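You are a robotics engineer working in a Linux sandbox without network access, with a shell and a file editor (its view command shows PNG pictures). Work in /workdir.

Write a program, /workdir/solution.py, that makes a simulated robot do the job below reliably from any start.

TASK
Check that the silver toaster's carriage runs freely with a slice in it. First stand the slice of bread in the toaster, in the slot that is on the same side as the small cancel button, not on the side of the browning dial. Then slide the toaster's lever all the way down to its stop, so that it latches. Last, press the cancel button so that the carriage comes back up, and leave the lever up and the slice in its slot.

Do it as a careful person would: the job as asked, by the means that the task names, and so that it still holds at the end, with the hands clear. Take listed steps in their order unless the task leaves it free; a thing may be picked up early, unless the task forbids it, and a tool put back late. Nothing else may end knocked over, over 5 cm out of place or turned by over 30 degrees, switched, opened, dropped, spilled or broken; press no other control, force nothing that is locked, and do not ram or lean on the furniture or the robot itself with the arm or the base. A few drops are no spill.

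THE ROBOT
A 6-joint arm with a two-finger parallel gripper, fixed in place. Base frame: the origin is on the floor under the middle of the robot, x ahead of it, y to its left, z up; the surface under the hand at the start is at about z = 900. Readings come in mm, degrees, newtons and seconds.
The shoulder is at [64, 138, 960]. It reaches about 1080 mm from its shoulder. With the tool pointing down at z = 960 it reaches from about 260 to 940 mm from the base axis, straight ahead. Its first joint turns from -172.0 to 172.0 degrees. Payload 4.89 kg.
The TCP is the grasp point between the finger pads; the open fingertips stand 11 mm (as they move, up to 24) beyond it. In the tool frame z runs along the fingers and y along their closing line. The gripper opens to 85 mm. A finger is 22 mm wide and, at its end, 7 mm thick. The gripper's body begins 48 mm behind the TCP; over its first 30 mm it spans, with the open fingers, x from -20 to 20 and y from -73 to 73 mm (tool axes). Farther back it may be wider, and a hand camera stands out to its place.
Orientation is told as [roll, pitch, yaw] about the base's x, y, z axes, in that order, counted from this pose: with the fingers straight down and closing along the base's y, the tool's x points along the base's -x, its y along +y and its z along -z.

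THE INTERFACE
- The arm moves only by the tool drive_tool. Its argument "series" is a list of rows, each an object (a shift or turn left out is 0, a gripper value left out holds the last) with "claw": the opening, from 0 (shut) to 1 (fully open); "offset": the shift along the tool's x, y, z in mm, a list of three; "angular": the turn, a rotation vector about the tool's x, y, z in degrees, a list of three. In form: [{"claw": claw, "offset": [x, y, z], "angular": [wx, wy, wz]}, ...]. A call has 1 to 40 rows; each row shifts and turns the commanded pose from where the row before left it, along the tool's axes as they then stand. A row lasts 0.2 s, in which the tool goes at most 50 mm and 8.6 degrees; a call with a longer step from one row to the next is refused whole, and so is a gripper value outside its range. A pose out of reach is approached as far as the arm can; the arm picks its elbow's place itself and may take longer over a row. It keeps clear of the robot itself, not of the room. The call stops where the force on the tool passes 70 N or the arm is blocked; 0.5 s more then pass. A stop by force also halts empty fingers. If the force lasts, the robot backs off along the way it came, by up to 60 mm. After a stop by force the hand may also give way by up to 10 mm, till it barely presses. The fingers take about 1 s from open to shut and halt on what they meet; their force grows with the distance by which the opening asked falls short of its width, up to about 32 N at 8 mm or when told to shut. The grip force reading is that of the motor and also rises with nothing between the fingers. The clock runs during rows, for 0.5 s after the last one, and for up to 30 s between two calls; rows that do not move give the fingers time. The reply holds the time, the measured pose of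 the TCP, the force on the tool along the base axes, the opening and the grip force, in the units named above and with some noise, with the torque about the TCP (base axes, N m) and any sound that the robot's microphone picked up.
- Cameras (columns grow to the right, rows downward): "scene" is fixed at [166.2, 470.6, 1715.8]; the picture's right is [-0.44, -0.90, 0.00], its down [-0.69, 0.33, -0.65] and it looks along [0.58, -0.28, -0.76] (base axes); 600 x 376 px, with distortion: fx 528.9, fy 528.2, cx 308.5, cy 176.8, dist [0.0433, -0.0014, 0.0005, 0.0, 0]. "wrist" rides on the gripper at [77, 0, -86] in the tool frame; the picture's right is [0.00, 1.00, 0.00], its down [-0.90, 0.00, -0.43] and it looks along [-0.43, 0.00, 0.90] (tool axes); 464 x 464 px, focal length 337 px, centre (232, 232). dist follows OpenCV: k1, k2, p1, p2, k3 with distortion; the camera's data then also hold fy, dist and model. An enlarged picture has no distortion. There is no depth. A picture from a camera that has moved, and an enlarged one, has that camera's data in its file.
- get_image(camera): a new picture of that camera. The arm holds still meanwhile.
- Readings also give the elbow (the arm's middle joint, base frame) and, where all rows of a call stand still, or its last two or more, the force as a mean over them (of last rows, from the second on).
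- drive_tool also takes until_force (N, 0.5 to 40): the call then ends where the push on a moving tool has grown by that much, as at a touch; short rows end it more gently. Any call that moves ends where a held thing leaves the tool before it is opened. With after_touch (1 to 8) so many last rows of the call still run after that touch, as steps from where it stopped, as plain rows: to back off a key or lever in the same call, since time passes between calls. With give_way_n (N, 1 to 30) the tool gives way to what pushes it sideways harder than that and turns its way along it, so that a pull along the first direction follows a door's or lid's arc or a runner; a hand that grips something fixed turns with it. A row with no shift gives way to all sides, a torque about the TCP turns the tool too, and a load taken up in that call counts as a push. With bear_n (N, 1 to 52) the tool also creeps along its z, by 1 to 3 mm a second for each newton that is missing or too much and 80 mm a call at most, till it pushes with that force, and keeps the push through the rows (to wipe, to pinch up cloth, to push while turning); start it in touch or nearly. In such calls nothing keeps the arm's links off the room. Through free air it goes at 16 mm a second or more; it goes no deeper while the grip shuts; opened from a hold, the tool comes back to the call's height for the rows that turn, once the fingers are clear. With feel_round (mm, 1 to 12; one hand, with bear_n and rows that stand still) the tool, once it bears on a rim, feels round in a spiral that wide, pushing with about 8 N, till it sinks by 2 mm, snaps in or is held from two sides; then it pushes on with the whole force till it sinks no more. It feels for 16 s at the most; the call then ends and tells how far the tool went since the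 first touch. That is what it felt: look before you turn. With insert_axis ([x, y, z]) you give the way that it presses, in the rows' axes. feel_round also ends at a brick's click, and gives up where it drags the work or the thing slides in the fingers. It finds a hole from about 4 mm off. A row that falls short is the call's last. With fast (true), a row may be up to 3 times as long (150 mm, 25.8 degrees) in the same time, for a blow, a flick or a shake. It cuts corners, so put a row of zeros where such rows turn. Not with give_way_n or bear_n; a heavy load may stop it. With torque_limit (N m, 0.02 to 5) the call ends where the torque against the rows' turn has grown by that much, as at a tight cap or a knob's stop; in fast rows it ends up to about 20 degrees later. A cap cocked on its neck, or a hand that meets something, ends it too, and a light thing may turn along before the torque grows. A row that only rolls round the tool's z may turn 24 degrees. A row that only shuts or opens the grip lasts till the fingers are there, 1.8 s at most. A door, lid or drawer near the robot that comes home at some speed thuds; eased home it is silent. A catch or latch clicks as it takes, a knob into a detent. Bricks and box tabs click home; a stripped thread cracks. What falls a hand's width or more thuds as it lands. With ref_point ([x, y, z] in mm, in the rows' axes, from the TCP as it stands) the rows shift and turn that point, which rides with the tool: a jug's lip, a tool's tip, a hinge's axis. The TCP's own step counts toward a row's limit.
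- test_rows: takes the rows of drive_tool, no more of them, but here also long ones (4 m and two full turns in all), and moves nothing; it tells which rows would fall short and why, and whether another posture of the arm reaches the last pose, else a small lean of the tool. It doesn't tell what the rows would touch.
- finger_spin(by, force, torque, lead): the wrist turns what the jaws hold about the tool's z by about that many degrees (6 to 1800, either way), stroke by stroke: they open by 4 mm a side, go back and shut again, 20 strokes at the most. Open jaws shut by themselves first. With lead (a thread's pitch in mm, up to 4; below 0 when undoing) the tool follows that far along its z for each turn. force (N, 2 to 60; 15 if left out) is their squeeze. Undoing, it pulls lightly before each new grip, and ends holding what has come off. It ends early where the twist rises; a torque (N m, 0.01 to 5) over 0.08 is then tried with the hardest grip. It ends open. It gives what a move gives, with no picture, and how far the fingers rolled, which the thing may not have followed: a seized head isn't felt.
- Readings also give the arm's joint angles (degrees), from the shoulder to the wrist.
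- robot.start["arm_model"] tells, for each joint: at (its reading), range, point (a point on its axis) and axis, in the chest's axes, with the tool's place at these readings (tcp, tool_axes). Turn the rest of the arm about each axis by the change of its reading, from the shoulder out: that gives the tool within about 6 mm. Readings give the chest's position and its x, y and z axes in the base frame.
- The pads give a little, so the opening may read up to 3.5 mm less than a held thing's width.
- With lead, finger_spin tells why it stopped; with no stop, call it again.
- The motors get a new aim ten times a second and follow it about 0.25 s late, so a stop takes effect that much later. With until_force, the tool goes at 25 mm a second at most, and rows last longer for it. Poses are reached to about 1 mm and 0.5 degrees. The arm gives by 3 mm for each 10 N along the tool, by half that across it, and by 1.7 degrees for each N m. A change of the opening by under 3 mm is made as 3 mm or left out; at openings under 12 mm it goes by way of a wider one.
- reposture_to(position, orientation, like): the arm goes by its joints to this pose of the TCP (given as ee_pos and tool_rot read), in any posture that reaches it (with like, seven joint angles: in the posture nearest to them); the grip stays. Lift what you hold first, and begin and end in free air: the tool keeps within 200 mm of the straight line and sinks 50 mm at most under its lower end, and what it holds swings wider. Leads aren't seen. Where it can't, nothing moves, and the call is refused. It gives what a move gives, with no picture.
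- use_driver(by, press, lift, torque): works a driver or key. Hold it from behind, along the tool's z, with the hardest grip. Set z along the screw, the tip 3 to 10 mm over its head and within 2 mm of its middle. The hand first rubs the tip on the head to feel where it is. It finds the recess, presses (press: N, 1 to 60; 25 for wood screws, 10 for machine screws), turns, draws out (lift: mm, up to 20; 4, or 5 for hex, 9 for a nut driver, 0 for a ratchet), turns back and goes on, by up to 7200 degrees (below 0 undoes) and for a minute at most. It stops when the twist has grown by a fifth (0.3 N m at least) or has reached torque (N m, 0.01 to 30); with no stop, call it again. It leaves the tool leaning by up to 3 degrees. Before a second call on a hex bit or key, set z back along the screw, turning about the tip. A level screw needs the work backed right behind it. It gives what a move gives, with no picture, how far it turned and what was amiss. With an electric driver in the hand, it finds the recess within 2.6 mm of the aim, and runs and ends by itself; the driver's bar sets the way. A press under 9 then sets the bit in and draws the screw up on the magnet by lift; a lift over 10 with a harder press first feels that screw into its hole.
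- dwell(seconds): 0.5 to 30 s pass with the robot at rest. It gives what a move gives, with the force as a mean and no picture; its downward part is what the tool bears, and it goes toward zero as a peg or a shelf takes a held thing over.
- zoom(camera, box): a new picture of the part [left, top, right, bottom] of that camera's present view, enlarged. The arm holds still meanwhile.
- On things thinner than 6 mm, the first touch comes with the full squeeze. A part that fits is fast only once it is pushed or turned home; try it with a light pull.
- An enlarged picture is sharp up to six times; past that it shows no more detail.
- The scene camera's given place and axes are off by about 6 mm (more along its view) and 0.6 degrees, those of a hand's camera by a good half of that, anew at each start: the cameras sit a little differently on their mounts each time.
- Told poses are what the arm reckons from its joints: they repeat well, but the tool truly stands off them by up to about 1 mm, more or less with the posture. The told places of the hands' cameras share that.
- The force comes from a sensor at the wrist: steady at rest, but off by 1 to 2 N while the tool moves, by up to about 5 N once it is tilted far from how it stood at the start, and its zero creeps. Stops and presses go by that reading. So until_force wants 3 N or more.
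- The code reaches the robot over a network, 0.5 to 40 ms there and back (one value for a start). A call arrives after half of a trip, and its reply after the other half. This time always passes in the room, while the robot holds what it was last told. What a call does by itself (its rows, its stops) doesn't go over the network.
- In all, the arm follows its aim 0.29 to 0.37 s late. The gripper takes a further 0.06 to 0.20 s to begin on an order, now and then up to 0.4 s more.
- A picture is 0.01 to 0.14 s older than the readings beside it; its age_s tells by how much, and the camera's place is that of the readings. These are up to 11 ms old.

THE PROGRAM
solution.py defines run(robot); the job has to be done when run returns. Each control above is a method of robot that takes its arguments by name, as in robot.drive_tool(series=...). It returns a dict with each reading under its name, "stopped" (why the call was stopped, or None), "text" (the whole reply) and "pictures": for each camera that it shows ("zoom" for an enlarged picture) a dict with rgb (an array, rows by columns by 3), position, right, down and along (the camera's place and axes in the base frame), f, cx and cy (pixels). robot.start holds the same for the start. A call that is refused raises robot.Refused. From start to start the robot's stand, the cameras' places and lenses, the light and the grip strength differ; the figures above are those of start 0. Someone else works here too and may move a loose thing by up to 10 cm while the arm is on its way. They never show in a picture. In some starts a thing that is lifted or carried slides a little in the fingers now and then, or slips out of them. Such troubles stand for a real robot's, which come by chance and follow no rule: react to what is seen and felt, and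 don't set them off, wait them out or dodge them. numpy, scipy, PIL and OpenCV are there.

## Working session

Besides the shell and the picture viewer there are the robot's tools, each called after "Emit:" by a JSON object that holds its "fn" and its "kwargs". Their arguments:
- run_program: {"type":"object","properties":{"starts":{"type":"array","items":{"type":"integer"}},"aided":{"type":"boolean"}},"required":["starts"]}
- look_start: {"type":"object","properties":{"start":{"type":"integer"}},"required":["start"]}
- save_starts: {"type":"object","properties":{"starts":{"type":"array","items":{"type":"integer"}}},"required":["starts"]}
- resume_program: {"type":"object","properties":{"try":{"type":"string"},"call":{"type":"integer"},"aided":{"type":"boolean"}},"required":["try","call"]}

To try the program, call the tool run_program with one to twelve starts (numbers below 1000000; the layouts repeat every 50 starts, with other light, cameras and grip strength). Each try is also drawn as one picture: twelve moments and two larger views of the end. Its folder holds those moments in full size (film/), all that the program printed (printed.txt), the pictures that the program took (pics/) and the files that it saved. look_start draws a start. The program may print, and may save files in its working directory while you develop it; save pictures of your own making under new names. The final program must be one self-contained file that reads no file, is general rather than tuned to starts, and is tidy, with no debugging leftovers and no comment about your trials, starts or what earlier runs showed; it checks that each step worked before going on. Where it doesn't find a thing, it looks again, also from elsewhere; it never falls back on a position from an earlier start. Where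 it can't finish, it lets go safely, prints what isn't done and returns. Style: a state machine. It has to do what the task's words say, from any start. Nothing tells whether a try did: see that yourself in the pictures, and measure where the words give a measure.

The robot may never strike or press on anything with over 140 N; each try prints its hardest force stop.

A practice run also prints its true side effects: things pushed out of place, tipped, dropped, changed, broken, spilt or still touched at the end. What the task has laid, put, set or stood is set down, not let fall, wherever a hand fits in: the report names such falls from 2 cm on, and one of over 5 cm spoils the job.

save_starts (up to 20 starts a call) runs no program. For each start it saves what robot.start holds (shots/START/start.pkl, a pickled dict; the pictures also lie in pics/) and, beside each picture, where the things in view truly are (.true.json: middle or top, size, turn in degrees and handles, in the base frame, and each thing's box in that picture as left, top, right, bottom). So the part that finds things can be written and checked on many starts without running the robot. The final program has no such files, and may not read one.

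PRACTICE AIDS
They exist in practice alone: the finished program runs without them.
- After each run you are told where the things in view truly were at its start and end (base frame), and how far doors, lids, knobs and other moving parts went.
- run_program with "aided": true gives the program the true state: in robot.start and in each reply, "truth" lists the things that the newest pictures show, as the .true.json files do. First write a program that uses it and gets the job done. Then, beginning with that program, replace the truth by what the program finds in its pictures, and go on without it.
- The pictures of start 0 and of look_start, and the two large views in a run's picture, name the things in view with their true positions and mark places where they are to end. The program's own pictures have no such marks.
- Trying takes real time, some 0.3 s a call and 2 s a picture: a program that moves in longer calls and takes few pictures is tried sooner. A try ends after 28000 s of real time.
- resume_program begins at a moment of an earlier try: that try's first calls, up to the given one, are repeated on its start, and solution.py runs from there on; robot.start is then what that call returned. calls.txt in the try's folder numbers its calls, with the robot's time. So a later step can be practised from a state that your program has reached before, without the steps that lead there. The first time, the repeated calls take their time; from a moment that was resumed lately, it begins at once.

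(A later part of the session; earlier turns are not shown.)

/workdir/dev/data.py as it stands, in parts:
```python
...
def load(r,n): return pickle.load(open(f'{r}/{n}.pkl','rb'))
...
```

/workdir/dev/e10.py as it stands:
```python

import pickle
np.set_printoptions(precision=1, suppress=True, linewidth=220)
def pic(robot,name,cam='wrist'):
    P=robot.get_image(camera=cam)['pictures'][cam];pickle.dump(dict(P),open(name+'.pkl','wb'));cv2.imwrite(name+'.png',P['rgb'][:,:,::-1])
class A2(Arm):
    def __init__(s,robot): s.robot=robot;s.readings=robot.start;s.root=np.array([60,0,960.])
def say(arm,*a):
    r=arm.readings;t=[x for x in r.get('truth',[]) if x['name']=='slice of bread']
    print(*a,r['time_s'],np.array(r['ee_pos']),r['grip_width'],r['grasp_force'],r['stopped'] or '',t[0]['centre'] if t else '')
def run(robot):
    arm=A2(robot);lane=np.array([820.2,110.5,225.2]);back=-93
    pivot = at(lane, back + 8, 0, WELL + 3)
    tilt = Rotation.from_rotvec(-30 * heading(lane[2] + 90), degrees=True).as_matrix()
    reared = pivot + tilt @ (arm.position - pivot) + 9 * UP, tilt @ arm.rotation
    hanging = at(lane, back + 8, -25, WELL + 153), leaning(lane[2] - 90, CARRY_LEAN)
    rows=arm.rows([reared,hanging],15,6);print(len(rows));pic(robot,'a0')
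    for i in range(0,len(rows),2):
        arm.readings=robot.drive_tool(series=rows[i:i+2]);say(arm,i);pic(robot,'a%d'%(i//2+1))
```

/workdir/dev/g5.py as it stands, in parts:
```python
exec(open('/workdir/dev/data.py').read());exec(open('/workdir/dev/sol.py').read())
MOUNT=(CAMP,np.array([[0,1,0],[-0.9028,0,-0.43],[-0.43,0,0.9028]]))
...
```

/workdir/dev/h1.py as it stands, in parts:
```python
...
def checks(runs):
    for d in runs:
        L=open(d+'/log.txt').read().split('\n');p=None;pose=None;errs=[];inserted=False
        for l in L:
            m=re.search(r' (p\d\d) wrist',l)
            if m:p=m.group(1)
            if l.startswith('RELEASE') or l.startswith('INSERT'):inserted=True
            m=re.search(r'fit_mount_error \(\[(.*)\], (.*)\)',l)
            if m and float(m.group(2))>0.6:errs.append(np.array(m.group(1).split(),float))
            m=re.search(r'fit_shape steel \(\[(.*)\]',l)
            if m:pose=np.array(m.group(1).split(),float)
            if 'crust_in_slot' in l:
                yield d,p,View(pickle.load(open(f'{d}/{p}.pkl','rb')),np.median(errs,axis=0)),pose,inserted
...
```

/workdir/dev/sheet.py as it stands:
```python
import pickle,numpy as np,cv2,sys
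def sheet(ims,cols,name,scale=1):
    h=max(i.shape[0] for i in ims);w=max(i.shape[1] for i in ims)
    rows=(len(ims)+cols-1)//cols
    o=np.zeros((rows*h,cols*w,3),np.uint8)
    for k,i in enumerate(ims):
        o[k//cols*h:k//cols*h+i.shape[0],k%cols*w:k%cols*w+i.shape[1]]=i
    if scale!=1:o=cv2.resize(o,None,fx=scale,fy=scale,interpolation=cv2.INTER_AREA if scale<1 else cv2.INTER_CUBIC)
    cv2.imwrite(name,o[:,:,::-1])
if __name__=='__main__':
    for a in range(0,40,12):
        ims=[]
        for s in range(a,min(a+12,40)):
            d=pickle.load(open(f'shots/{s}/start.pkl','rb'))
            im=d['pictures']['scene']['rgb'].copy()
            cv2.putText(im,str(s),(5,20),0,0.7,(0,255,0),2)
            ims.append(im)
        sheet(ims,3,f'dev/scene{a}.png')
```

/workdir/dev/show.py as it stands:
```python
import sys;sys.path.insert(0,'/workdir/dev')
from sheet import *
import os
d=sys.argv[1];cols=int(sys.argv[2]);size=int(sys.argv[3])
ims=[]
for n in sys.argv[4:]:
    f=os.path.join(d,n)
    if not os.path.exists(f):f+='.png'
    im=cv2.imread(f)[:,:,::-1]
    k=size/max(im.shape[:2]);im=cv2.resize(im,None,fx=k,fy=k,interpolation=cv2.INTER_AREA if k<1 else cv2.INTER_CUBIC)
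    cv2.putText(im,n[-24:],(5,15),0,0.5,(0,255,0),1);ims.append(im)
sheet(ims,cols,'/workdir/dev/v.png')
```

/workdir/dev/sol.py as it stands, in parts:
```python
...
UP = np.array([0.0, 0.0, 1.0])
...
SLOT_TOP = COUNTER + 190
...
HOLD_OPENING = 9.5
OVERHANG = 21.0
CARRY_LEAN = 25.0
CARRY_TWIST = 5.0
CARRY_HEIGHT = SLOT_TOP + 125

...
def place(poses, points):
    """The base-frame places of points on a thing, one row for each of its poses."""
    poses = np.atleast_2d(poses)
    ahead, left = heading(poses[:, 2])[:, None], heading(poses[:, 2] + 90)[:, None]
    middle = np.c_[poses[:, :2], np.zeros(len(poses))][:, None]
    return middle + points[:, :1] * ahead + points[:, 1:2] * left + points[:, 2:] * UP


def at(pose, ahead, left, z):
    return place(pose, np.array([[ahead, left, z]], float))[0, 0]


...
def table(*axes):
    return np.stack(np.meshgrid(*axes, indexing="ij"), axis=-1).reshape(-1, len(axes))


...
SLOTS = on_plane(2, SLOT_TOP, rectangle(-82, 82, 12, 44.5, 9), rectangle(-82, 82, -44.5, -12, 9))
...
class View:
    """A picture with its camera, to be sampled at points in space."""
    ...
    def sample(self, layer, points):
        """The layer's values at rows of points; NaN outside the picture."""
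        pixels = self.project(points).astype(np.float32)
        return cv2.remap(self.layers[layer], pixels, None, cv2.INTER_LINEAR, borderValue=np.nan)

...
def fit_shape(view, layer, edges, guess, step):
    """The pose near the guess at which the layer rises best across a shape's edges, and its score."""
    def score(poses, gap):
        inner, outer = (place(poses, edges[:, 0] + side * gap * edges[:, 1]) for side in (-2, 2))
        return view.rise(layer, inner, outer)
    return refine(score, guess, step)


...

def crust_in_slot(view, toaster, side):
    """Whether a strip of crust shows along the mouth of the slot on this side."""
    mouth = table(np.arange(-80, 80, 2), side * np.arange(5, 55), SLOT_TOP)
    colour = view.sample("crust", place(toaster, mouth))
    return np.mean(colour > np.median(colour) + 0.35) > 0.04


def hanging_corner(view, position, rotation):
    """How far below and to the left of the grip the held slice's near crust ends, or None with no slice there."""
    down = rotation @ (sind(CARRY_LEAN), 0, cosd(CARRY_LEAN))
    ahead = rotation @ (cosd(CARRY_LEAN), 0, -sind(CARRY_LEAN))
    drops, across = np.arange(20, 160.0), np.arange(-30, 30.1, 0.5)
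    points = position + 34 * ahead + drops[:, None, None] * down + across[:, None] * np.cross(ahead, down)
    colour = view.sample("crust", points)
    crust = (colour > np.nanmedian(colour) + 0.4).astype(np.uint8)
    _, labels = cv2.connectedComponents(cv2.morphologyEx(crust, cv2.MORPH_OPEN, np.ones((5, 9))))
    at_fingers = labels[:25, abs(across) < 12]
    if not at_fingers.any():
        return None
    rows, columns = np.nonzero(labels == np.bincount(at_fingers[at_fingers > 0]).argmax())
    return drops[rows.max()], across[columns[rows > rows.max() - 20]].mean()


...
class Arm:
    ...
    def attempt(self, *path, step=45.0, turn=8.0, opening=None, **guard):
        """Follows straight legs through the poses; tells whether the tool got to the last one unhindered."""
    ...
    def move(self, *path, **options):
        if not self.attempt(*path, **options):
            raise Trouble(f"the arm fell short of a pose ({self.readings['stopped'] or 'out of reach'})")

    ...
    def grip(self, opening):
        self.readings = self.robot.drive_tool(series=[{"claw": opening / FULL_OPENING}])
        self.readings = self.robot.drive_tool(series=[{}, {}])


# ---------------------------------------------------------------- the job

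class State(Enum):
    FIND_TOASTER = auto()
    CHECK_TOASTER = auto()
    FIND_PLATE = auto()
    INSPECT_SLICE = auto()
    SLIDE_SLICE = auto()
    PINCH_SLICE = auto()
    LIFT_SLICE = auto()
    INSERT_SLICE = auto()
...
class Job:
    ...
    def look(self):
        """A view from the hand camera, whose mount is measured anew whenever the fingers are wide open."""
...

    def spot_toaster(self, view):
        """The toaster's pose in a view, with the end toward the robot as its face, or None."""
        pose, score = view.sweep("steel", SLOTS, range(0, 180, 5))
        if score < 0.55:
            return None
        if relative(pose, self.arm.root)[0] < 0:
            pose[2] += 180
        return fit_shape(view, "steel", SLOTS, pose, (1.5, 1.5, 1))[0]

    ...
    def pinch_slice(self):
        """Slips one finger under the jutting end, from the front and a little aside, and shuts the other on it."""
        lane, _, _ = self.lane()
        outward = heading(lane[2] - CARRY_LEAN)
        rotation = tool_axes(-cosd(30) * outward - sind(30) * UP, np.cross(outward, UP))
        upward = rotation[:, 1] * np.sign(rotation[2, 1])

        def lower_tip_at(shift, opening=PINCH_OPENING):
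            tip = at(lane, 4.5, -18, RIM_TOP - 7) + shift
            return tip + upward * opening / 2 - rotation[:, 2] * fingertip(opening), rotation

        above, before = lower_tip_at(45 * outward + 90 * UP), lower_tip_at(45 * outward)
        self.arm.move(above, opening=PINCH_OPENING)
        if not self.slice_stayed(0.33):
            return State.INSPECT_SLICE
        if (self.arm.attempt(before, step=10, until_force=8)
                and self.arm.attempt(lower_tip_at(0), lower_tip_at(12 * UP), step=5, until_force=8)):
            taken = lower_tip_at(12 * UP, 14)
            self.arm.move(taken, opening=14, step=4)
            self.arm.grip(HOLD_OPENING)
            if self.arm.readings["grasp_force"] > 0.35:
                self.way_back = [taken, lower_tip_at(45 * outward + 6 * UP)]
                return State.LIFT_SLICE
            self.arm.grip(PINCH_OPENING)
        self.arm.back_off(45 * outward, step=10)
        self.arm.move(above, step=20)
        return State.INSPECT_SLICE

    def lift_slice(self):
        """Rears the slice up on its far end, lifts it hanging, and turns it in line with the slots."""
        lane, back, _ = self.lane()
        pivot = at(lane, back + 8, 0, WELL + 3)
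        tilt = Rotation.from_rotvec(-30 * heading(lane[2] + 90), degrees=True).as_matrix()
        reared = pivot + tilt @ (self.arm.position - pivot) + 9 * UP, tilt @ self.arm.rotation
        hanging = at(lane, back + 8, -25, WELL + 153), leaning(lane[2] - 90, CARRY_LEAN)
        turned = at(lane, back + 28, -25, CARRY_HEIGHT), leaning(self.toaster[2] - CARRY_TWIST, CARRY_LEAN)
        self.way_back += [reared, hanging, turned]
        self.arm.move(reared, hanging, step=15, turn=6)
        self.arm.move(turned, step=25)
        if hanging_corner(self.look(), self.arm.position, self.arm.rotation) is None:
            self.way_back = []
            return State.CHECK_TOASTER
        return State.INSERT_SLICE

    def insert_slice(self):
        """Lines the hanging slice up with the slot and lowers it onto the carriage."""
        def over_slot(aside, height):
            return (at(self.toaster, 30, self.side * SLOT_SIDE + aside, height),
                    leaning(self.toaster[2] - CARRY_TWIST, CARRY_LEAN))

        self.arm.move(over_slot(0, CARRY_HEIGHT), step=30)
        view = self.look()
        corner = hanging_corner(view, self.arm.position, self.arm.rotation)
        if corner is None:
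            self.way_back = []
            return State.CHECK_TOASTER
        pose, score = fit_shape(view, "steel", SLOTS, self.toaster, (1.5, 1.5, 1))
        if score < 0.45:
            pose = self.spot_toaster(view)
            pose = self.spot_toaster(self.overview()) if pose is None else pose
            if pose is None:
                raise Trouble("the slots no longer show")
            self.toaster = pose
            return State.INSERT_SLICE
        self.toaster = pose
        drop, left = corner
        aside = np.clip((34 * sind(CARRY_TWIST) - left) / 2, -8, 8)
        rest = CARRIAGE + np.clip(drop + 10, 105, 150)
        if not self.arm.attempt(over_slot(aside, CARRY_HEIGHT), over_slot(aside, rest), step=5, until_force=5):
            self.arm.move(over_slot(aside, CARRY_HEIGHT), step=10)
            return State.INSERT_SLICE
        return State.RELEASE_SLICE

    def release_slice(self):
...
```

View /workdir/dev/v.png

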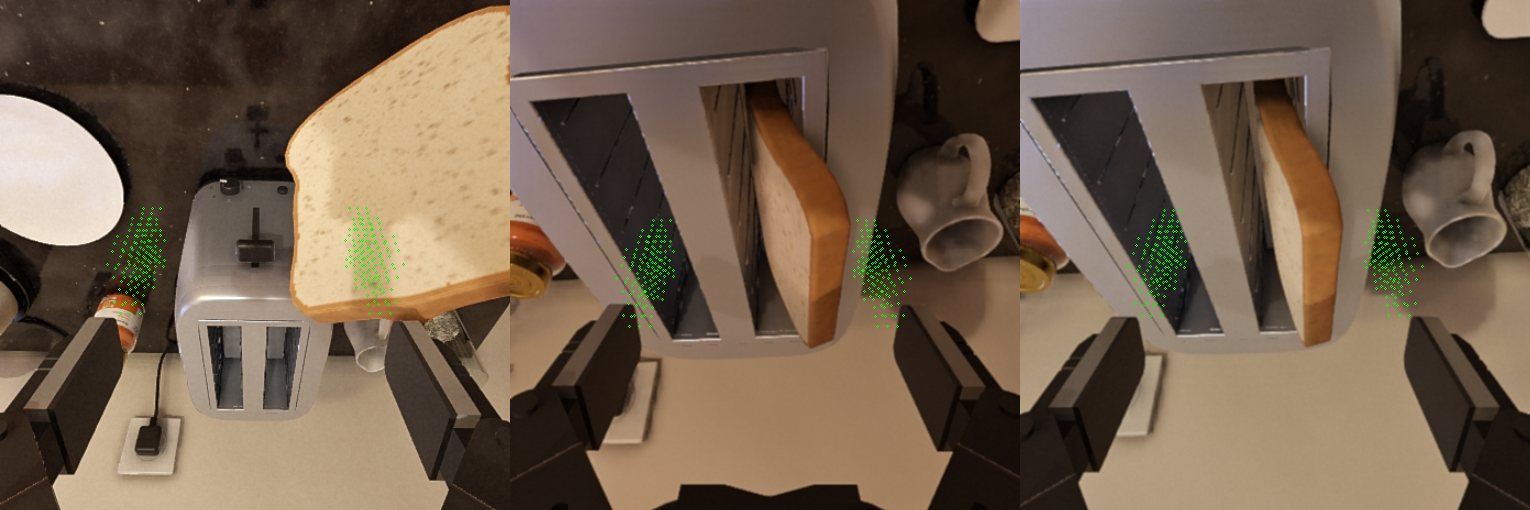

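```bash
cd /workdir; cp dev/sol.py dev/sol_v1.py; python3 - <<'E'
s=open('dev/sol.py').read()
def rep(a,b):
    global s
    assert s.count(a)==1,(s.count(a),a)
    s=s.replace(a,b)
rep("OVERHANG = 21.0","OVERHANG = 27.0")
rep("CARRY_HEIGHT = SLOT_TOP + 125","CARRY_HEIGHT = SLOT_TOP + 160")
a=s.index("def crust_in_slot");b=s.index("def hanging_corner")
s=s[:a]+'''def stands_in_slot(view, toaster, side):
    """Whether crust runs all along the slot on this side and keeps off the bar between the slots."""
    along, across = np.arange(-50, 80, 2), np.arange(-5, 70)
    colour = view.sample("crust", place(toaster, table(along, side * across, SLOT_TOP + 20))).reshape(len(along), -1)
    crust = colour > np.median(colour[:, across < 5]) + 0.35
    return np.mean(crust.sum(axis=1) >= 5) > 0.7 and crust[:, across < 5].mean() < 0.03


'''+s[b:]
rep("crust_in_slot(view","stands_in_slot(view")
rep('''        self.readings = self.robot.drive_tool(series=[{}, {}])
''','''        self.readings = self.robot.drive_tool(series=[{}, {}])

    def hold_softly(self, opening):
        """Shuts to this opening, and further only while nothing resists; tells whether something is held."""
        while opening > 2:
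            self.grip(opening)
            # Asking for the opening that was reached keeps the jaws from correcting it later, under way.
            self.grip(self.readings["grip_width"])
            if self.readings["grasp_force"] > 0.6:
                return True
            opening = min(opening, self.readings["grip_width"]) - 3.5
        return False
''')
rep('''            self.arm.grip(HOLD_OPENING)
            if self.arm.readings["grasp_force"] > 0.35:
''','''            if self.arm.hold_softly(HOLD_OPENING):
''')
rep('''        turned = at(lane, back + 28, -25, CARRY_HEIGHT)''','''        turned = at(lane, back + 50, -25, CARRY_HEIGHT)''')
rep('''        self.arm.move(reared, hanging, step=15, turn=6)
        self.arm.move(turned, step=25)
        if hanging_corner(self.look(), self.arm.position, self.arm.rotation) is None:
            self.way_back = []
            return State.CHECK_TOASTER
        return State.INSERT_SLICE
''','''        self.arm.attempt(reared, hanging, step=15, turn=6)
        self.arm.attempt(turned, step=25)
        if hanging_corner(self.look(), self.arm.position, self.arm.rotation) is None:
            self.way_back = []
            return State.CHECK_TOASTER
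        return State.INSERT_SLICE
''')
rep('''        self.arm.move(over_slot(0, CARRY_HEIGHT), step=30)
        view = self.look()
''','''        self.arm.attempt(over_slot(0, CARRY_HEIGHT), step=30)
        self.robot.dwell(seconds=1)
        view = self.look()
''')
rep('''        if not self.arm.attempt(over_slot(aside, CARRY_HEIGHT), over_slot(aside, rest), step=5, until_force=5):
            self.arm.move(over_slot(aside, CARRY_HEIGHT), step=10)
            return State.INSERT_SLICE
        return State.RELEASE_SLICE
''','''        if self.arm.attempt(over_slot(aside, CARRY_HEIGHT), over_slot(aside, rest), step=5, until_force=5):
            corner = hanging_corner(self.look(), self.arm.position, self.arm.rotation)
            if corner is None or abs(corner[1]) < 15:
                return State.RELEASE_SLICE
        self.arm.attempt(over_slot(aside, CARRY_HEIGHT), step=10)
        return State.INSERT_SLICE
''')
open('dev/sol.py','w').write(s)
t=open('dev/trace.py').read().replace('crust_in_slot','stands_in_slot');open('dev/trace.py','w').write(t)
E
cat > dev/h3.py <<'E'
from h1 import *
for d,p,v,pose,ins in checks(sorted(glob.glob('runs/019_*'))+sorted(glob.glob('runs/014_*'))):
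    along, across = np.arange(-50, 80, 2), np.arange(-5, 70)
    colour = v.sample("crust", place(pose, table(along, -across, SLOT_TOP + 20))).reshape(len(along), -1)
    crust = colour > np.median(colour[:, across < 5]) + 0.35
    print(d[-3:],p,int(ins),'%.2f %.2f'%(np.mean(crust.sum(axis=1) >= 5),crust[:, across < 5].mean()),end=' | ')
E
python3 dev/h3.py; cat dev/sol.py dev/trace.py > solution.py
```

```text
212 p03 0 0.00 0.00 | 212 p13 1 0.15 0.00 | 212 p16 1 0.15 0.00 | 213 p03 0 0.00 0.00 | 213 p13 1 1.00 0.00 | 213 p16 1 1.00 0.00 | 214 p03 0 0.00 0.00 | 214 p13 1 1.00 0.00 | 214 p16 1 1.00 0.00 | 215 p03 0 0.00 0.00 | 215 p13 1 1.00 0.00 | 215 p16 1 1.00 0.00 | 216 p03 0 0.00 0.00 | 217 p03 0 0.00 0.00 | 217 p13 1 1.00 0.00 | 217 p16 1 1.00 0.00 | 218 p03 0 0.00 0.00 | 218 p13 1 1.00 0.00 | 218 p16 1 1.00 0.00 | 219 p03 0 0.00 0.00 | 219 p13 1 1.00 0.00 | 219 p16 1 1.00 0.00 | 220 p03 0 0.00 0.00 | 220 p13 1 1.00 0.00 | 220 p16 1 1.00 0.00 | 221 p03 0 0.00 0.00 | 221 p15 1 1.00 0.00 | 221 p18 1 1.00 0.00 | 222 p03 0 0.00 0.00 | 222 p13 1 1.00 0.00 | 222 p16 1 1.00 0.00 | 223 p03 0 0.00 0.00 | 202 p03 0 0.00 0.00 | 202 p12 1 1.00 0.00 | 202 p15 1 1.00 0.00 | 203 p03 0 0.00 0.00 | 203 p12 1 0.00 0.00 | 204 p03 0 0.00 0.00 | 204 p12 1 1.00 0.00 | 204 p15 1 1.00 0.00 | 205 p03 0 0.00 0.00 | 205 p12 1 1.00 0.00 | 205 p15 1 1.00 0.00 | 206 p03 0 0.00 0.00 | 206 p12 1 1.00 0.13 | 206 p15 1 0.66 0.06 | 207 p03 0 0.00 0.00 | 207 p12 1 0.00 0.00 | 208 p03 0 0.00 0.00 | 208 p12 1 1.00 0.14 | 208 p15 1 0.68 0.13 | 209 p03 0 0.00 0.00 | 209 p12 1 1.00 0.00 | 209 p15 1 1.00 0.00 | 210 p03 0 0.00 0.00 | 210 p12 1 1.00 0.00 | 210 p15 1 1.00 0.00 | 211 p03 0 0.00 0.00 | 211 p12 1 1.00 0.00 | 211 p15 1 0.85 0.21 | 
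```

```bash
cd /workdir; cat > dev/h3.py <<'E'
from h1 import *
for d,p,v,pose,ins in checks(sorted(glob.glob('runs/019_*'))+sorted(glob.glob('runs/014_*'))):
    if not ins: continue
    along, across = np.arange(-50, 80, 2), np.arange(-70, 70)
    colour = v.sample("crust", place(pose, table(along, -across, SLOT_TOP + 20))).reshape(len(along), -1)
    crust = colour > np.median(colour) + 0.35
    print(d[-3:],p,'%.2f %.2f %.2f'%(np.mean(crust[:,across>-12].sum(axis=1) >= 5),np.mean(crust[:,across<=-12].sum(axis=1) >= 5),fit_shape(v,'steel',SLOTS,pose,(1,1,1))[1]),end=' | ')
E
python3 dev/h3.py;  python3 dev/show.py runs 3 400 014_start206/p15 014_start208/p15 014_start211/p15
```

```text
212 p13 0.15 0.11 0.57 | 212 p16 0.15 0.09 0.58 | 213 p13 1.00 0.00 0.61 | 213 p16 1.00 0.00 0.68 | 214 p13 1.00 0.00 0.72 | 214 p16 1.00 0.00 0.76 | 215 p13 1.00 0.00 0.74 | 215 p16 1.00 0.00 0.76 | 217 p13 1.00 0.00 0.74 | 217 p16 1.00 0.00 0.74 | 218 p13 1.00 0.00 0.74 | 218 p16 1.00 0.00 0.77 | 219 p13 1.00 0.00 0.72 | 219 p16 1.00 0.00 0.70 | 220 p13 1.00 0.00 0.65 | 220 p16 1.00 0.00 0.62 | 221 p15 1.00 0.00 0.66 | 221 p18 1.00 0.00 0.71 | 222 p13 1.00 0.00 0.78 | 222 p16 1.00 0.00 0.78 | 202 p12 1.00 0.00 0.75 | 202 p15 1.00 0.00 0.79 | 203 p12 0.00 0.00 0.85 | 204 p12 1.00 0.00 0.69 | 204 p15 1.00 0.00 0.74 | 205 p12 1.00 0.00 0.72 | 205 p15 1.00 0.00 0.78 | 206 p12 1.00 0.00 0.70 | 206 p15 1.00 0.00 0.58 | 207 p12 0.00 0.00 0.88 | 208 p12 1.00 0.00 0.74 | 208 p15 1.00 0.00 0.78 | 209 p12 1.00 0.00 0.70 | 209 p15 1.00 0.00 0.72 | 210 p12 1.00 0.00 0.72 | 210 p15 1.00 0.00 0.81 | 211 p12 1.00 0.00 0.80 | 211 p15 1.00 0.00 0.84 | 
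```

View /workdir/dev/v.png

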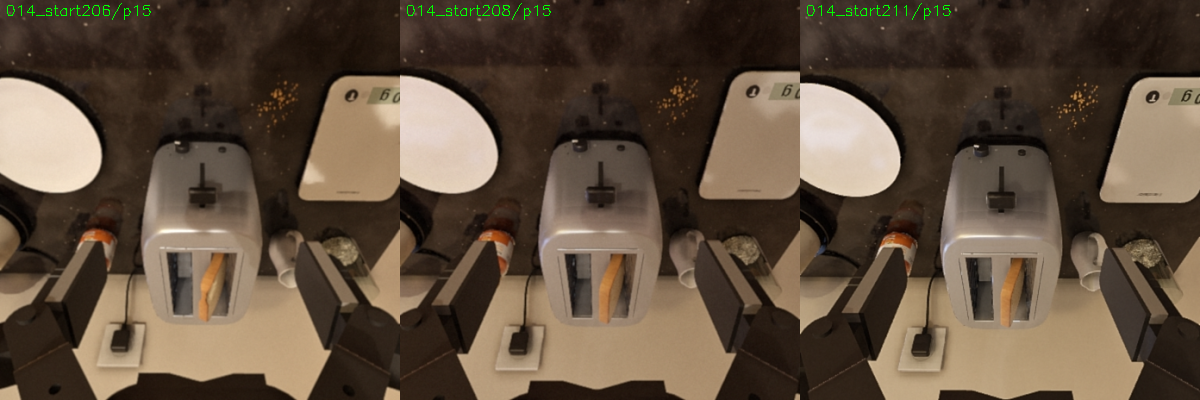

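```bash
cd /workdir; python3 - <<'E'
s=open('dev/sol.py').read()
def rep(a,b):
    global s
    assert s.count(a)==1,(s.count(a),a)
    s=s.replace(a,b)
a=s.index("def stands_in_slot");b=s.index("def hanging_corner")
s=s[:a]+'''def filled_slot(view, toaster):
    """The side of the slot that has crust all along it, as from a standing slice: 1 is left, -1 right, 0 neither."""
    along, across = np.arange(-50, 80, 2), np.arange(-70, 71)
    colour = view.sample("crust", place(toaster, table(along, across, SLOT_TOP + 20))).reshape(len(along), -1)
    crust = colour > np.median(colour) + 0.35
    return int(np.sign(np.sum(crust * across))) if np.mean(crust.sum(axis=1) >= 5) > 0.8 else 0


'''+s[b:]
rep("stands_in_slot(view, self.toaster, self.side)","filled_slot(view, self.toaster) == self.side")
rep('''    def spot_toaster(self, view):''','''    def spot_toaster(self, view, least=0.55):''')
rep('''        if score < 0.55:
            return None
        if relative''','''        if score < least:
            return None
        if relative''')
rep('''            view = self.look()
            pose = self.spot_toaster(view)
            if pose is None:
                return None
''','''            view = self.look()
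            pose = self.spot_toaster(view, 0.42)
            if pose is None:
                return None
''')
open('dev/sol.py','w').write(s)
t=open('dev/trace.py').read().replace('stands_in_slot','filled_slot');open('dev/trace.py','w').write(t)
E
cat dev/sol.py dev/trace.py > solution.py
```

```text
(no output)
```

Emit:
{"fn": "run_program", "kwargs": {"starts": [212,216,223,224,225,226]}}

```text
start 212: the program ran to its end; ended at 90 s after 61 calls; force stops 0; side effects: none; picture: runs/028_start212/film.png
truly, at the start (base frame, mm): slice of bread middle [820.0, 112.0, 913.0]; toaster lever middle [708.0, 369.0, 1026.0], slid to -0.0 (shut 0.0, open 76.0); toaster cancel button middle [612.0, 315.0, 938.0], slid to -0.0 (shut 0.0, open 2.0); kitchen scale tare button middle [434.0, 385.0, 919.0], slid to -0.0 (shut 0.0, open 2.0); kitchen scale middle [456.0, 484.0, 909.0], turned -45.0 degrees
truly, at the end (base frame, mm): slice of bread middle [701.0, 408.0, 1073.0]; toaster lever middle [708.0, 369.0, 1026.0], slid to -0.0 (shut 0.0, open 76.0); toaster cancel button middle [612.0, 315.0, 938.0], slid to -0.0 (shut 0.0, open 2.0); toaster browning dial middle [652.0, 270.0, 938.0], turned to 100.0 degrees (shut 0.0, open 250.0); toaster middle [730.0, 390.0, 995.0], turned -45.0 degrees; kitchen scale tare button middle [434.0, 385.0, 919.0], slid to -0.0 (shut 0.0, open 2.0); kitchen scale middle [456.0, 484.0, 909.0], turned -45.0 degrees; side plate middle [820.0, 113.0, 910.0], turned -45.0 degrees
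truly, parts that move: toaster lever slides from 0 (shut) to 76 (open) mm: -0 at the start, -0 to 75.8 on the way, -0 at the end; toaster cancel button slides from 0 (shut) to 2 (open) mm: -0 at the start, -0 to 1.7 on the way, -0 at the end; kitchen scale tare button slides from 0 (shut) to 2 (open) mm: -0 at the start, -0 to -0 on the way, -0 at the end; toaster browning dial turns from 0 (shut) to 250 (open) degrees: 100 at the start, 100 to 100 on the way, 100 at the end; kettle lid turns from 0 (shut) to 82 (open) degrees: -0 at the start, -0 to -0 on the way, -0 at the end; kettle switch turns from 0 (shut) to 14 (open) degrees: 0 at the start, 0 to 0 on the way, 0 at the end; top wide drawer slides from 0 (shut) to 360 (open) mm: 0 at the start, 0 to 0 on the way, 0 at the end
Done: the slice stands in the cancel-side slot; the lever latched and came back up on cancel.
finT cheT finP insS sliS insS pinS lifS insS relS cheT latL cheT preC cheT

start 216: the program ran to its end; ended at 95 s after 65 calls; force stops 0; side effects: none; picture: runs/028_start216/film.png
truly, at the start (base frame, mm): slice of bread middle [890.0, 112.0, 913.0]; toaster lever middle [778.0, 369.0, 1026.0], slid to -0.0 (shut 0.0, open 76.0); toaster cancel button middle [682.0, 315.0, 938.0], slid to -0.0 (shut 0.0, open 2.0); kitchen scale tare button middle [505.0, 385.0, 919.0], slid to -0.0 (shut 0.0, open 2.0)
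truly, at the end (base frame, mm): slice of bread middle [767.0, 405.0, 1074.0]; toaster lever middle [778.0, 369.0, 1026.0], slid to -0.0 (shut 0.0, open 76.0); toaster cancel button middle [682.0, 315.0, 938.0], slid to -0.0 (shut 0.0, open 2.0); toaster browning dial middle [722.0, 270.0, 938.0], turned to 100.0 degrees (shut 0.0, open 250.0); toaster middle [800.0, 390.0, 995.0], turned -45.0 degrees; kitchen scale tare button middle [505.0, 385.0, 919.0], slid to -0.0 (shut 0.0, open 2.0); kitchen scale middle [527.0, 484.0, 909.0], turned -45.0 degrees; side plate middle [891.0, 113.0, 910.0], turned -45.0 degrees
truly, parts that move: toaster lever slides from 0 (shut) to 76 (open) mm: -0 at the start, -0 to 75.7 on the way, -0 at the end; toaster cancel button slides from 0 (shut) to 2 (open) mm: -0 at the start, -0 to 1.7 on the way, -0 at the end; kitchen scale tare button slides from 0 (shut) to 2 (open) mm: -0 at the start, -0 to -0 on the way, -0 at the end; toaster browning dial turns from 0 (shut) to 250 (open) degrees: 100 at the start, 100 to 100 on the way, 100 at the end; kettle lid turns from 0 (shut) to 82 (open) degrees: -0 at the start, -0 to -0 on the way, -0 at the end; kettle switch turns from 0 (shut) to 14 (open) degrees: 0 at the start, 0 to 0 on the way, 0 at the end
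Done: the slice stands in the cancel-side slot; the lever latched and came back up on cancel.
finT cheT finP insS sliS insS pinS lifS insS relS cheT latL cheT preC cheT

start 223: the program ran to its end; ended at 87 s after 61 calls; force stops 0; side effects: none; picture: runs/028_start223/film.png
truly, at the start (base frame, mm): slice of bread middle [890.0, 183.0, 913.0]; toaster lever middle [778.0, 439.0, 1026.0], slid to -0.0 (shut 0.0, open 76.0); toaster cancel button middle [682.0, 386.0, 938.0], slid to -0.0 (shut 0.0, open 2.0); kitchen scale tare button middle [505.0, 455.0, 919.0], slid to -0.0 (shut 0.0, open 2.0); toaster browning dial middle [722.0, 341.0, 938.0], turned to 100.0 degrees (shut 0.0, open 250.0)
truly, at the end (base frame, mm): slice of bread middle [769.0, 476.0, 1073.0]; toaster lever middle [778.0, 439.0, 1026.0], slid to -0.0 (shut 0.0, open 76.0); toaster cancel button middle [682.0, 386.0, 938.0], slid to -0.0 (shut 0.0, open 2.0); toaster browning dial middle [722.0, 341.0, 938.0], turned to 100.0 degrees (shut 0.0, open 250.0); toaster middle [800.0, 461.0, 995.0], turned -45.0 degrees; kitchen scale tare button middle [505.0, 455.0, 919.0], slid to -0.0 (shut 0.0, open 2.0); side plate middle [891.0, 184.0, 910.0], turned -45.0 degrees; kitchen scale middle [527.0, 555.0, 909.0], turned -45.0 degrees
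truly, parts that move: toaster lever slides from 0 (shut) to 76 (open) mm: -0 at the start, -0 to 75.6 on the way, -0 at the end; toaster cancel button slides from 0 (shut) to 2 (open) mm: -0 at the start, -0 to 1.6 on the way, -0 at the end; kitchen scale tare button slides from 0 (shut) to 2 (open) mm: -0 at the start, -0 to -0 on the way, -0 at the end; toaster browning dial turns from 0 (shut) to 250 (open) degrees: 100 at the start, 100 to 100 on the way, 100 at the end; kettle lid turns from 0 (shut) to 82 (open) degrees: -0 at the start, -0 to -0 on the way, -0 at the end; kettle switch turns from 0 (shut) to 14 (open) degrees: 0 at the start, 0 to 0 on the way, 0 at the end
Done: the slice stands in the cancel-side slot; the lever latched and came back up on cancel.
finT cheT finP insS sliS insS pinS lifS insS relS cheT latL cheT preC cheT

start 224: the program ran to its end; ended at 86 s after 61 calls; force stops 0; side effects: none; picture: runs/028_start224/film.png
truly, at the start (base frame, mm): slice of bread middle [855.0, 148.0, 913.0]; toaster lever middle [743.0, 404.0, 1026.0], slid to -0.0 (shut 0.0, open 76.0); toaster cancel button middle [647.0, 350.0, 938.0], slid to -0.0 (shut 0.0, open 2.0)
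truly, at the end (base frame, mm): slice of bread middle [732.0, 440.0, 1074.0]; toaster lever middle [743.0, 404.0, 1026.0], slid to -0.0 (shut 0.0, open 76.0); toaster cancel button middle [647.0, 350.0, 938.0], slid to -0.0 (shut 0.0, open 2.0); toaster browning dial middle [687.0, 305.0, 938.0], turned to 100.0 degrees (shut 0.0, open 250.0); toaster middle [765.0, 426.0, 995.0], turned -45.0 degrees; kitchen scale tare button middle [469.0, 420.0, 919.0], slid to -0.0 (shut 0.0, open 2.0); kitchen scale middle [491.0, 520.0, 909.0], turned -45.0 degrees; side plate middle [856.0, 149.0, 910.0], turned -45.0 degrees
truly, parts that move: toaster lever slides from 0 (shut) to 76 (open) mm: -0 at the start, -0 to 76 on the way, -0 at the end; toaster cancel button slides from 0 (shut) to 2 (open) mm: -0 at the start, -0 to 2 on the way, -0 at the end; toaster browning dial turns from 0 (shut) to 250 (open) degrees: 100 at the start, 100 to 100 on the way, 100 at the end; kitchen scale tare button slides from 0 (shut) to 2 (open) mm: -0 at the start, -0 to -0 on the way, -0 at the end; kettle lid turns from 0 (shut) to 82 (open) degrees: -0 at the start, -0 to -0 on the way, -0 at the end; kettle switch turns from 0 (shut) to 14 (open) degrees: 0 at the start, 0 to 0 on the way, 0 at the end
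Done: the slice stands in the cancel-side slot; the lever latched and came back up on cancel.
finT cheT finP insS sliS insS pinS lifS insS relS cheT latL cheT preC cheT

start 225: the program ran to its end; ended at 88 s after 61 calls; force stops 0; side effects: none; picture: runs/028_start225/film.png
truly, at the start (base frame, mm): slice of bread middle [820.0, 183.0, 913.0]; toaster lever middle [708.0, 439.0, 1026.0], slid to -0.0 (shut 0.0, open 76.0); toaster cancel button middle [612.0, 386.0, 938.0], slid to -0.0 (shut 0.0, open 2.0)
truly, at the end (base frame, mm): slice of bread middle [702.0, 480.0, 1074.0]; toaster lever middle [708.0, 439.0, 1026.0], slid to -0.0 (shut 0.0, open 76.0); toaster cancel button middle [612.0, 386.0, 938.0], slid to -0.0 (shut 0.0, open 2.0); toaster browning dial middle [652.0, 341.0, 938.0], turned to 100.0 degrees (shut 0.0, open 250.0); toaster middle [730.0, 461.0, 995.0], turned -45.0 degrees; kitchen scale tare button middle [434.0, 455.0, 919.0], slid to -0.0 (shut 0.0, open 2.0); side plate middle [820.0, 184.0, 910.0], turned -45.0 degrees; kitchen scale middle [456.0, 555.0, 909.0], turned -45.0 degrees
truly, parts that move: toaster lever slides from 0 (shut) to 76 (open) mm: -0 at the start, -0 to 75.7 on the way, -0 at the end; toaster cancel button slides from 0 (shut) to 2 (open) mm: -0 at the start, -0 to 1.6 on the way, -0 at the end; toaster browning dial turns from 0 (shut) to 250 (open) degrees: 100 at the start, 100 to 100 on the way, 100 at the end; kitchen scale tare button slides from 0 (shut) to 2 (open) mm: -0 at the start, -0 to -0 on the way, -0 at the end; kettle lid turns from 0 (shut) to 82 (open) degrees: -0 at the start, -0 to -0 on the way, -0 at the end; kettle switch turns from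 0 (shut) to 14 (open) degrees: 0 at the start, 0 to 0 on the way, 0 at the end; top wide drawer slides from 0 (shut) to 360 (open) mm: 0 at the start, 0 to 0 on the way, 0 at the end
Done: the slice stands in the cancel-side slot; the lever latched and came back up on cancel.
finT cheT finP insS sliS insS pinS lifS insS relS cheT latL cheT preC cheT

start 226: the program ran to its end; ended at 87 s after 61 calls; force stops 0; side effects: none; picture: runs/028_start226/film.png
truly, at the start (base frame, mm): slice of bread middle [890.0, 112.0, 913.0]; toaster lever middle [778.0, 369.0, 1026.0], slid to -0.0 (shut 0.0, open 76.0); toaster cancel button middle [682.0, 315.0, 938.0], slid to -0.0 (shut 0.0, open 2.0); kitchen scale tare button middle [505.0, 385.0, 919.0], slid to -0.0 (shut 0.0, open 2.0); kitchen scale middle [527.0, 484.0, 909.0], turned -45.0 degrees
truly, at the end (base frame, mm): slice of bread middle [772.0, 408.0, 1074.0]; toaster lever middle [778.0, 369.0, 1026.0], slid to -0.0 (shut 0.0, open 76.0); toaster cancel button middle [682.0, 315.0, 938.0], slid to -0.0 (shut 0.0, open 2.0); toaster browning dial middle [722.0, 270.0, 938.0], turned to 100.0 degrees (shut 0.0, open 250.0); toaster middle [800.0, 390.0, 995.0], turned -45.0 degrees; kitchen scale tare button middle [505.0, 385.0, 919.0], slid to -0.0 (shut 0.0, open 2.0); kitchen scale middle [527.0, 484.0, 909.0], turned -45.0 degrees; side plate middle [891.0, 113.0, 910.0], turned -45.0 degrees
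truly, parts that move: toaster lever slides from 0 (shut) to 76 (open) mm: -0 at the start, -0 to 75.7 on the way, -0 at the end; toaster cancel button slides from 0 (shut) to 2 (open) mm: -0 at the start, -0 to 1.6 on the way, -0 at the end; kitchen scale tare button slides from 0 (shut) to 2 (open) mm: -0 at the start, -0 to -0 on the way, -0 at the end; toaster browning dial turns from 0 (shut) to 250 (open) degrees: 100 at the start, 100 to 100 on the way, 100 at the end; kettle lid turns from 0 (shut) to 82 (open) degrees: -0 at the start, -0 to -0 on the way, -0 at the end; kettle switch turns from 0 (shut) to 14 (open) degrees: 0 at the start, 0 to 0 on the way, 0 at the end
Done: the slice stands in the cancel-side slot; the lever latched and came back up on cancel.
finT cheT finP insS sliS insS pinS lifS insS relS cheT latL cheT preC cheT
```

```bash
cd /workdir; cat > dev/sm.py <<'E'
import sys,re,glob
for d in sorted(glob.glob('/workdir/runs/%s_start*'%sys.argv[1])):
    t=open(d+'/log.txt').read()
    ov=re.findall(r'lane \(.*, (-?[\d.]+)\)\n(?:PINCH)',t)
    hc=re.findall(r'hanging_corner (None|\(.*\))',t)
    g=[]
    for m in re.finditer(r'((?:  #.*\n){2})LIFT',t): g+=re.findall(r' w ([\d.]+ [\d.]+)',m.group(1))[-1:]
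    car=[]
    for m in re.finditer(r'LIFT_SLICE\n((?:.*\n)*?)(?:RELEASE|CHECK)',t): car+=re.findall(r' w ([\d.]+) ([\d.]+)',m.group(1))
    fs=re.findall(r'fit_slice .*, ([\d.]+)\)',t)
    print(d[-4:],'ov',*ov,'grip',*g,'carry',*['%s/%s'%c for c in car[-2:]],*[re.sub(r'\.\d+','',h) for h in hc],'fs',*fs,'LEFT' if 'left the tool' in t else '','SHORT' if 'short' in t else '')
E
python3 dev/sm.py 028; sed -n '/^INSPECT/,/^PINCH/p' runs/028_start216/log.txt | cut -c1-200 | head -60
```

```text
t212 ov 27.77 grip 9.2 1.4 carry 9.2/1.0 9.2/1.6 (94, 5) (95, 4) (65, 13) fs 0.78 0.38 0.79 0.48  
t216 ov 31.09 grip 6.0 1.4 carry 5.6/0.9 5.6/1.8 (97, 5) (98, 6) (62, 7) fs 0.78 0.41 0.77 0.47 LEFT 
t223 ov 30.83 grip 8.0 1.7 carry 8.0/2.1 8.0/1.4 (99, 4) (99, 4) (63, 4) fs 0.79 0.39 0.79 0.39  
t224 ov 32.24 grip 9.1 1.9 carry 9.1/1.0 9.1/1.7 (100, 3) (101, 4) (67, 4) fs 0.84 0.43 0.81 0.42  
t225 ov 27.78 grip 9.2 1.8 carry 9.2/1.4 9.2/1.5 (91, 4) (93, 4) (46, 3) fs 0.78 0.37 0.81 0.61  
t226 ov 27.64 grip 9.7 1.2 carry 9.7/1.0 9.7/1.2 (92, 5) (93, 5) (60, 7) fs 0.68 0.36 0.73 0.42  
INSPECT_SLICE
  #13 t 9.7 [ 832.4   52.3 1084.5] F [-0.3 -0.2  0.7] w 85.2 0.0 [-7, 37, 0, 50, 90, 86, -52]  
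  #14 p06 wrist
    fit_mount_error ([ 0.  -2.2 -2.1], 0.93)
    sweep dark ([891.  113.  224.9], 0.98)
    fit_shape dark ([890.8 111.3 224.9], 0.97)
    sweep crust ([888. 110. 225.], 0.86)
    fit_slice ([889.5 110.5 225.2   0.    0.5], 0.78)
    lane ([820.2  40.5 225.2], -157.00, -42.50)
SLIDE_SLICE
    lane ([820.2  40.5 225.2], -157.00, -42.50)
  #15 t 12.9 [937.6 158.8 997.6] F [-0.4 -0.2 -0.2] w 45.2 0.1 [-2, 50, 0, 44, 108, 75, -46]  
  #16 p07 wrist
    fit_slice ([889.2 111.  225.2   0.    0.5], 0.41)
  #17 t 16.1 [938.5 158.6 937.1] F [ 0.  -0.4  0.5] w 45.2 0.0 [-2, 52, 0, 50, 116, 75, -46]  
  #18 t 20.3 [879.6 100.  936.3] F [ 0.6 -0.1  0.4] w 45.2 0.2 [-7, 42, 0, 68, 123, 74, -51]  
  #19 t 21.9 [ 883.7  104.3 1025.9] F [-0.1 -0.2  0.1] w 45.2 0.1 [-7, 39, 0, 59, 111, 74, -50]  
INSPECT_SLICE
  #21 t 23.3 [ 832.4   53.4 1085.1] F [ 0.2  0.  -0.1] w 85.2 0.0 [-7, 37, 0, 50, 90, 86, -52]  
  #22 p08 wrist
    fit_mount_error ([ 0.1 -2.2 -1.9], 0.93)
    sweep dark ([891.  113.  224.9], 0.81)
    fit_shape dark ([891.2 111.5 224.9], 0.82)
    sweep crust ([837.  59. 225.], 0.75)
    fit_slice ([838.5  58.  225.5  -3.   19. ], 0.77)
    lane ([821.   40.2 225.5], -83.41, 31.09)
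PINCH_SLICE
```

```bash
cd /workdir; head -30 dev/e2.py | cut -c1-200; echo ......; head -24 dev/e3.py | cut -c1-200; python3 dev/show.py runs 4 380 028_start212/p12 028_start216/p12 028_start225/p12 028_start224/p12
```

```text
def tiplen(w):
    y=w/2-4.9;return 11+0.94*(np.sqrt(57.15**2-y*y)-43)
def T(A,name,l=None):
    for t in (l or A.last)['truth']:
        if t['name']==name:return t
def rot(ax,deg): return Rot.from_rotvec(unit(ax)*np.radians(deg)).as_matrix()
def run(robot):
    A=Arm(robot);u=unit([-1,-1,0]);v=unit([1,-1,0])
    S=robot.start['pictures']['scene']
    B=np.array(T(A,'slice of bread')['centre']);B0=B*[1,1,0]
    W=lambda a,b,c:B0+a*u+b*v+c*Z
    def snap(n,X=None,h=60):
        P=A.pic(n,'scene',box_at(S,A.p if X is None else X,h));b=T(A,'slice of bread',P['state']);pl=T(A,'side plate',P['state'])
        if b:print('  ',n,'bread',np.array([(b['centre']-B0)@u,(b['centre']-B0)@v,b['centre'][2]]),b['top_z'],[c[2] for c in b['corners']],pl and (pl['centre'],pl['tilt']))
    Rp=frame(-Z*np.cos(np.radians(20))-u*np.sin(np.radians(20)),x=u);w=45
    tcp=lambda E:E-Rp@[11,0,tiplen(w)]
    A.go(tcp(W(-62,0,1050)),Rp,claw=w/85,tag='above')
    A.pic('w0');snap('a0',B)
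    A.go(tcp(W(-62,0,925)),Rp,tag='low')
    A.go(tcp(W(-62,0,900)),Rp,step=2,until_force=3,tag='touch');print('E z',(A.p+Rp@[11,0,tiplen(w)])[2]);print(A.last['text'])
    snap('a1',B)
    A.go(A.p+3*Z,Rp,tag='up')
    z=(A.p+Rp@[11,0,tiplen(w)])[2]
    for i,x in enumerate((-40,-25,-10,5,20,26)):
        A.go(tcp(W(x,0,911)),Rp,step=6,tag='push');snap(f'p{i}',B)
    A.pic('w1')
    A.go(tcp(W(18,0,913)),Rp);A.go(tcp(W(18,0,1000)),Rp);A.pic('w2');snap('a2',B)
......
def run(robot):
    A=Arm(robot);u=unit([-1,-1,0]);v=unit([1,-1,0])
    S=robot.start['pictures']['scene']
    B=np.array(T(A,'slice of bread')['centre']);B0=B*[1,1,0]
    L=np.array(T(A,'toaster lever')['handles'][0])*[1,1,0]
    W=lambda a,b,c:B0+a*u+b*v+c*Z
    def snap(n,X=None,h=60):
        P=A.pic(n,'scene',box_at(S,A.p if X is None else X,h));b=T(A,'slice of bread',P['state']);pl=T(A,'side plate',P['state'])
        f=lambda c:np.array([(c-B0)@u,(c-B0)@v,c[2]]).round()
        if b:print('  ',n,'bread',f(b['centre']),b['top_z'],*[f(c) for c in b['corners']],pl and (pl['centre'],pl['tilt']))
    Rp=frame(-Z*cosd(20)-u*sind(20),x=u);w=45
    tcp=lambda E:E-Rp@[11,0,tiplen(w)]
    A.go(tcp(W(-62,0,1050)),Rp,claw=w/85,tag='above')
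    A.go(tcp(W(-62,0,911.5)),Rp,step=25,tag='low')
    A.go(tcp(W(14,0,911.5)),Rp,step=6,tag='push');snap('p',B)
    A.go(tcp(W(8,0,913)),Rp);A.go(tcp(W(8,0,1000)),Rp)
    al,th,w=25,30,38
    d=cosd(al)*u-sind(al)*v;Rg=frame(-d*cosd(th)-Z*sind(th),x=-np.cross(Z,d));up=Rg[:,1]*np.sign(Rg[2,1])
    low=lambda E,w:E+up*w/2-Rg[:,2]*tiplen(w)
    E=W(104,-18,913)
    A.go(low(E+45*d+90*Z,w),Rg,claw=w/85,tag='pre');snap('g0',B)
    A.go(low(E+45*d,w),Rg,step=20,tag='pre');snap('g1');A.pic('w1')
    A.go(low(E,w),Rg,step=6,tag='in');snap('g2');A.pic('w2')
    E=E+12*Z
```

View /workdir/dev/v.png

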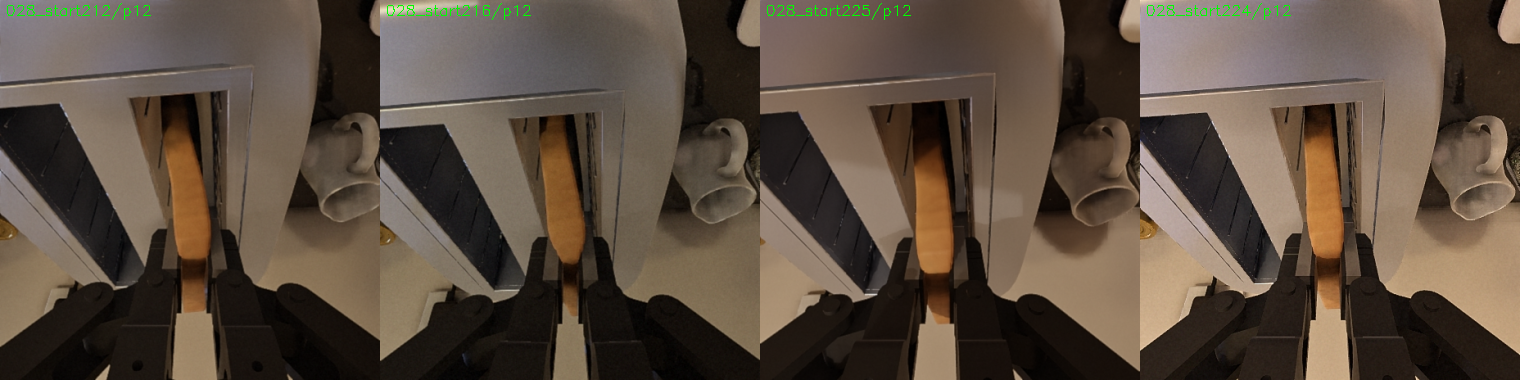

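```bash
cd /workdir; sed -i '/^def run(robot):/,$d' dev/e10.py; cp dev/e10.py dev/eh.py; cat dev/eh.py > dev/e10.py; cat >> dev/e10.py <<'E'
def run(robot):
    arm=A2(robot);pic(robot,'a');v=View(pickle.load(open('a.pkl','rb')),(-2,1,-2.3))
    print(hanging_corner(v,arm.position,arm.rotation))
    arm.attempt((arm.position+93*UP,arm.rotation),step=10);robot.dwell(seconds=1);pic(robot,'b');v=View(pickle.load(open('b.pkl','rb')),(-2,1,-2.3))
    print(hanging_corner(v,arm.position,arm.rotation))
E
cat dev/sol.py dev/e10.py > solution.py
```

```text
(no output)
```

Emit:
{"fn": "resume_program", "kwargs": {"try": "runs/019_start212", "call": 35}}

```text
start 212: the program ran to its end; ended at 58 s after 4 calls; force stops 0; side effects: bread is still touched; toaster lever was not taken as far as it goes; picture: runs/029_start212/film.png
truly, at the start (base frame, mm): slice of bread middle [820.0, 112.0, 913.0]; toaster lever middle [708.0, 369.0, 1026.0], slid to -0.0 (shut 0.0, open 76.0); toaster cancel button middle [612.0, 315.0, 938.0], slid to -0.0 (shut 0.0, open 2.0); kitchen scale tare button middle [434.0, 385.0, 919.0], slid to -0.0 (shut 0.0, open 2.0); kitchen scale middle [456.0, 484.0, 909.0], turned -45.0 degrees
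truly, at the end (base frame, mm): slice of bread middle [698.0, 407.0, 1179.0]; toaster lever middle [708.0, 369.0, 1026.0], slid to -0.0 (shut 0.0, open 76.0); toaster middle [730.0, 390.0, 995.0], turned -45.0 degrees; toaster browning dial middle [652.0, 270.0, 938.0], turned to 100.0 degrees (shut 0.0, open 250.0); milk jug middle [665.0, 580.0, 950.0], turned -135.0 degrees; toaster plug middle [1016.0, 451.0, 1070.0], turned -45.0 degrees; lid middle [969.0, 318.0, 999.0], turned -45.0 degrees; kitchen scale tare button middle [434.0, 385.0, 919.0], slid to -0.0 (shut 0.0, open 2.0); toaster cord middle [951.0, 458.0, 934.0]; kitchen scale middle [456.0, 484.0, 909.0], turned -45.0 degrees; orange marmalade jar middle [969.0, 318.0, 951.0], turned -45.0 degrees; rice jar middle [615.0, 700.0, 960.0], turned -135.0 degrees
truly, parts that move: toaster lever slides from 0 (shut) to 76 (open) mm: -0 at the start, -0 to -0 on the way, -0 at the end; toaster cancel button slides from 0 (shut) to 2 (open) mm: -0 at the start, -0 to -0 on the way, -0 at the end; kitchen scale tare button slides from 0 (shut) to 2 (open) mm: -0 at the start, -0 to -0 on the way, -0 at the end; toaster browning dial turns from 0 (shut) to 250 (open) degrees: 100 at the start, 100 to 100 on the way, 100 at the end; kettle lid turns from 0 (shut) to 82 (open) degrees: -0 at the start, -0 to -0 on the way, -0 at the end; kettle switch turns from 0 (shut) to 14 (open) degrees: 0 at the start, 0 to 0 on the way, 0 at the end; top wide drawer slides from 0 (shut) to 360 (open) mm: 0 at the start, 0 to 0 on the way, 0 at the end
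(np.float64(70.0), np.float64(20.797556719022687))
(np.float64(130.0), np.float64(5.732200647249191))
```

```bash
cd /workdir; python3 dev/show.py runs 2 400 029_start212/a 029_start212/b
```

```text
(no output)
```

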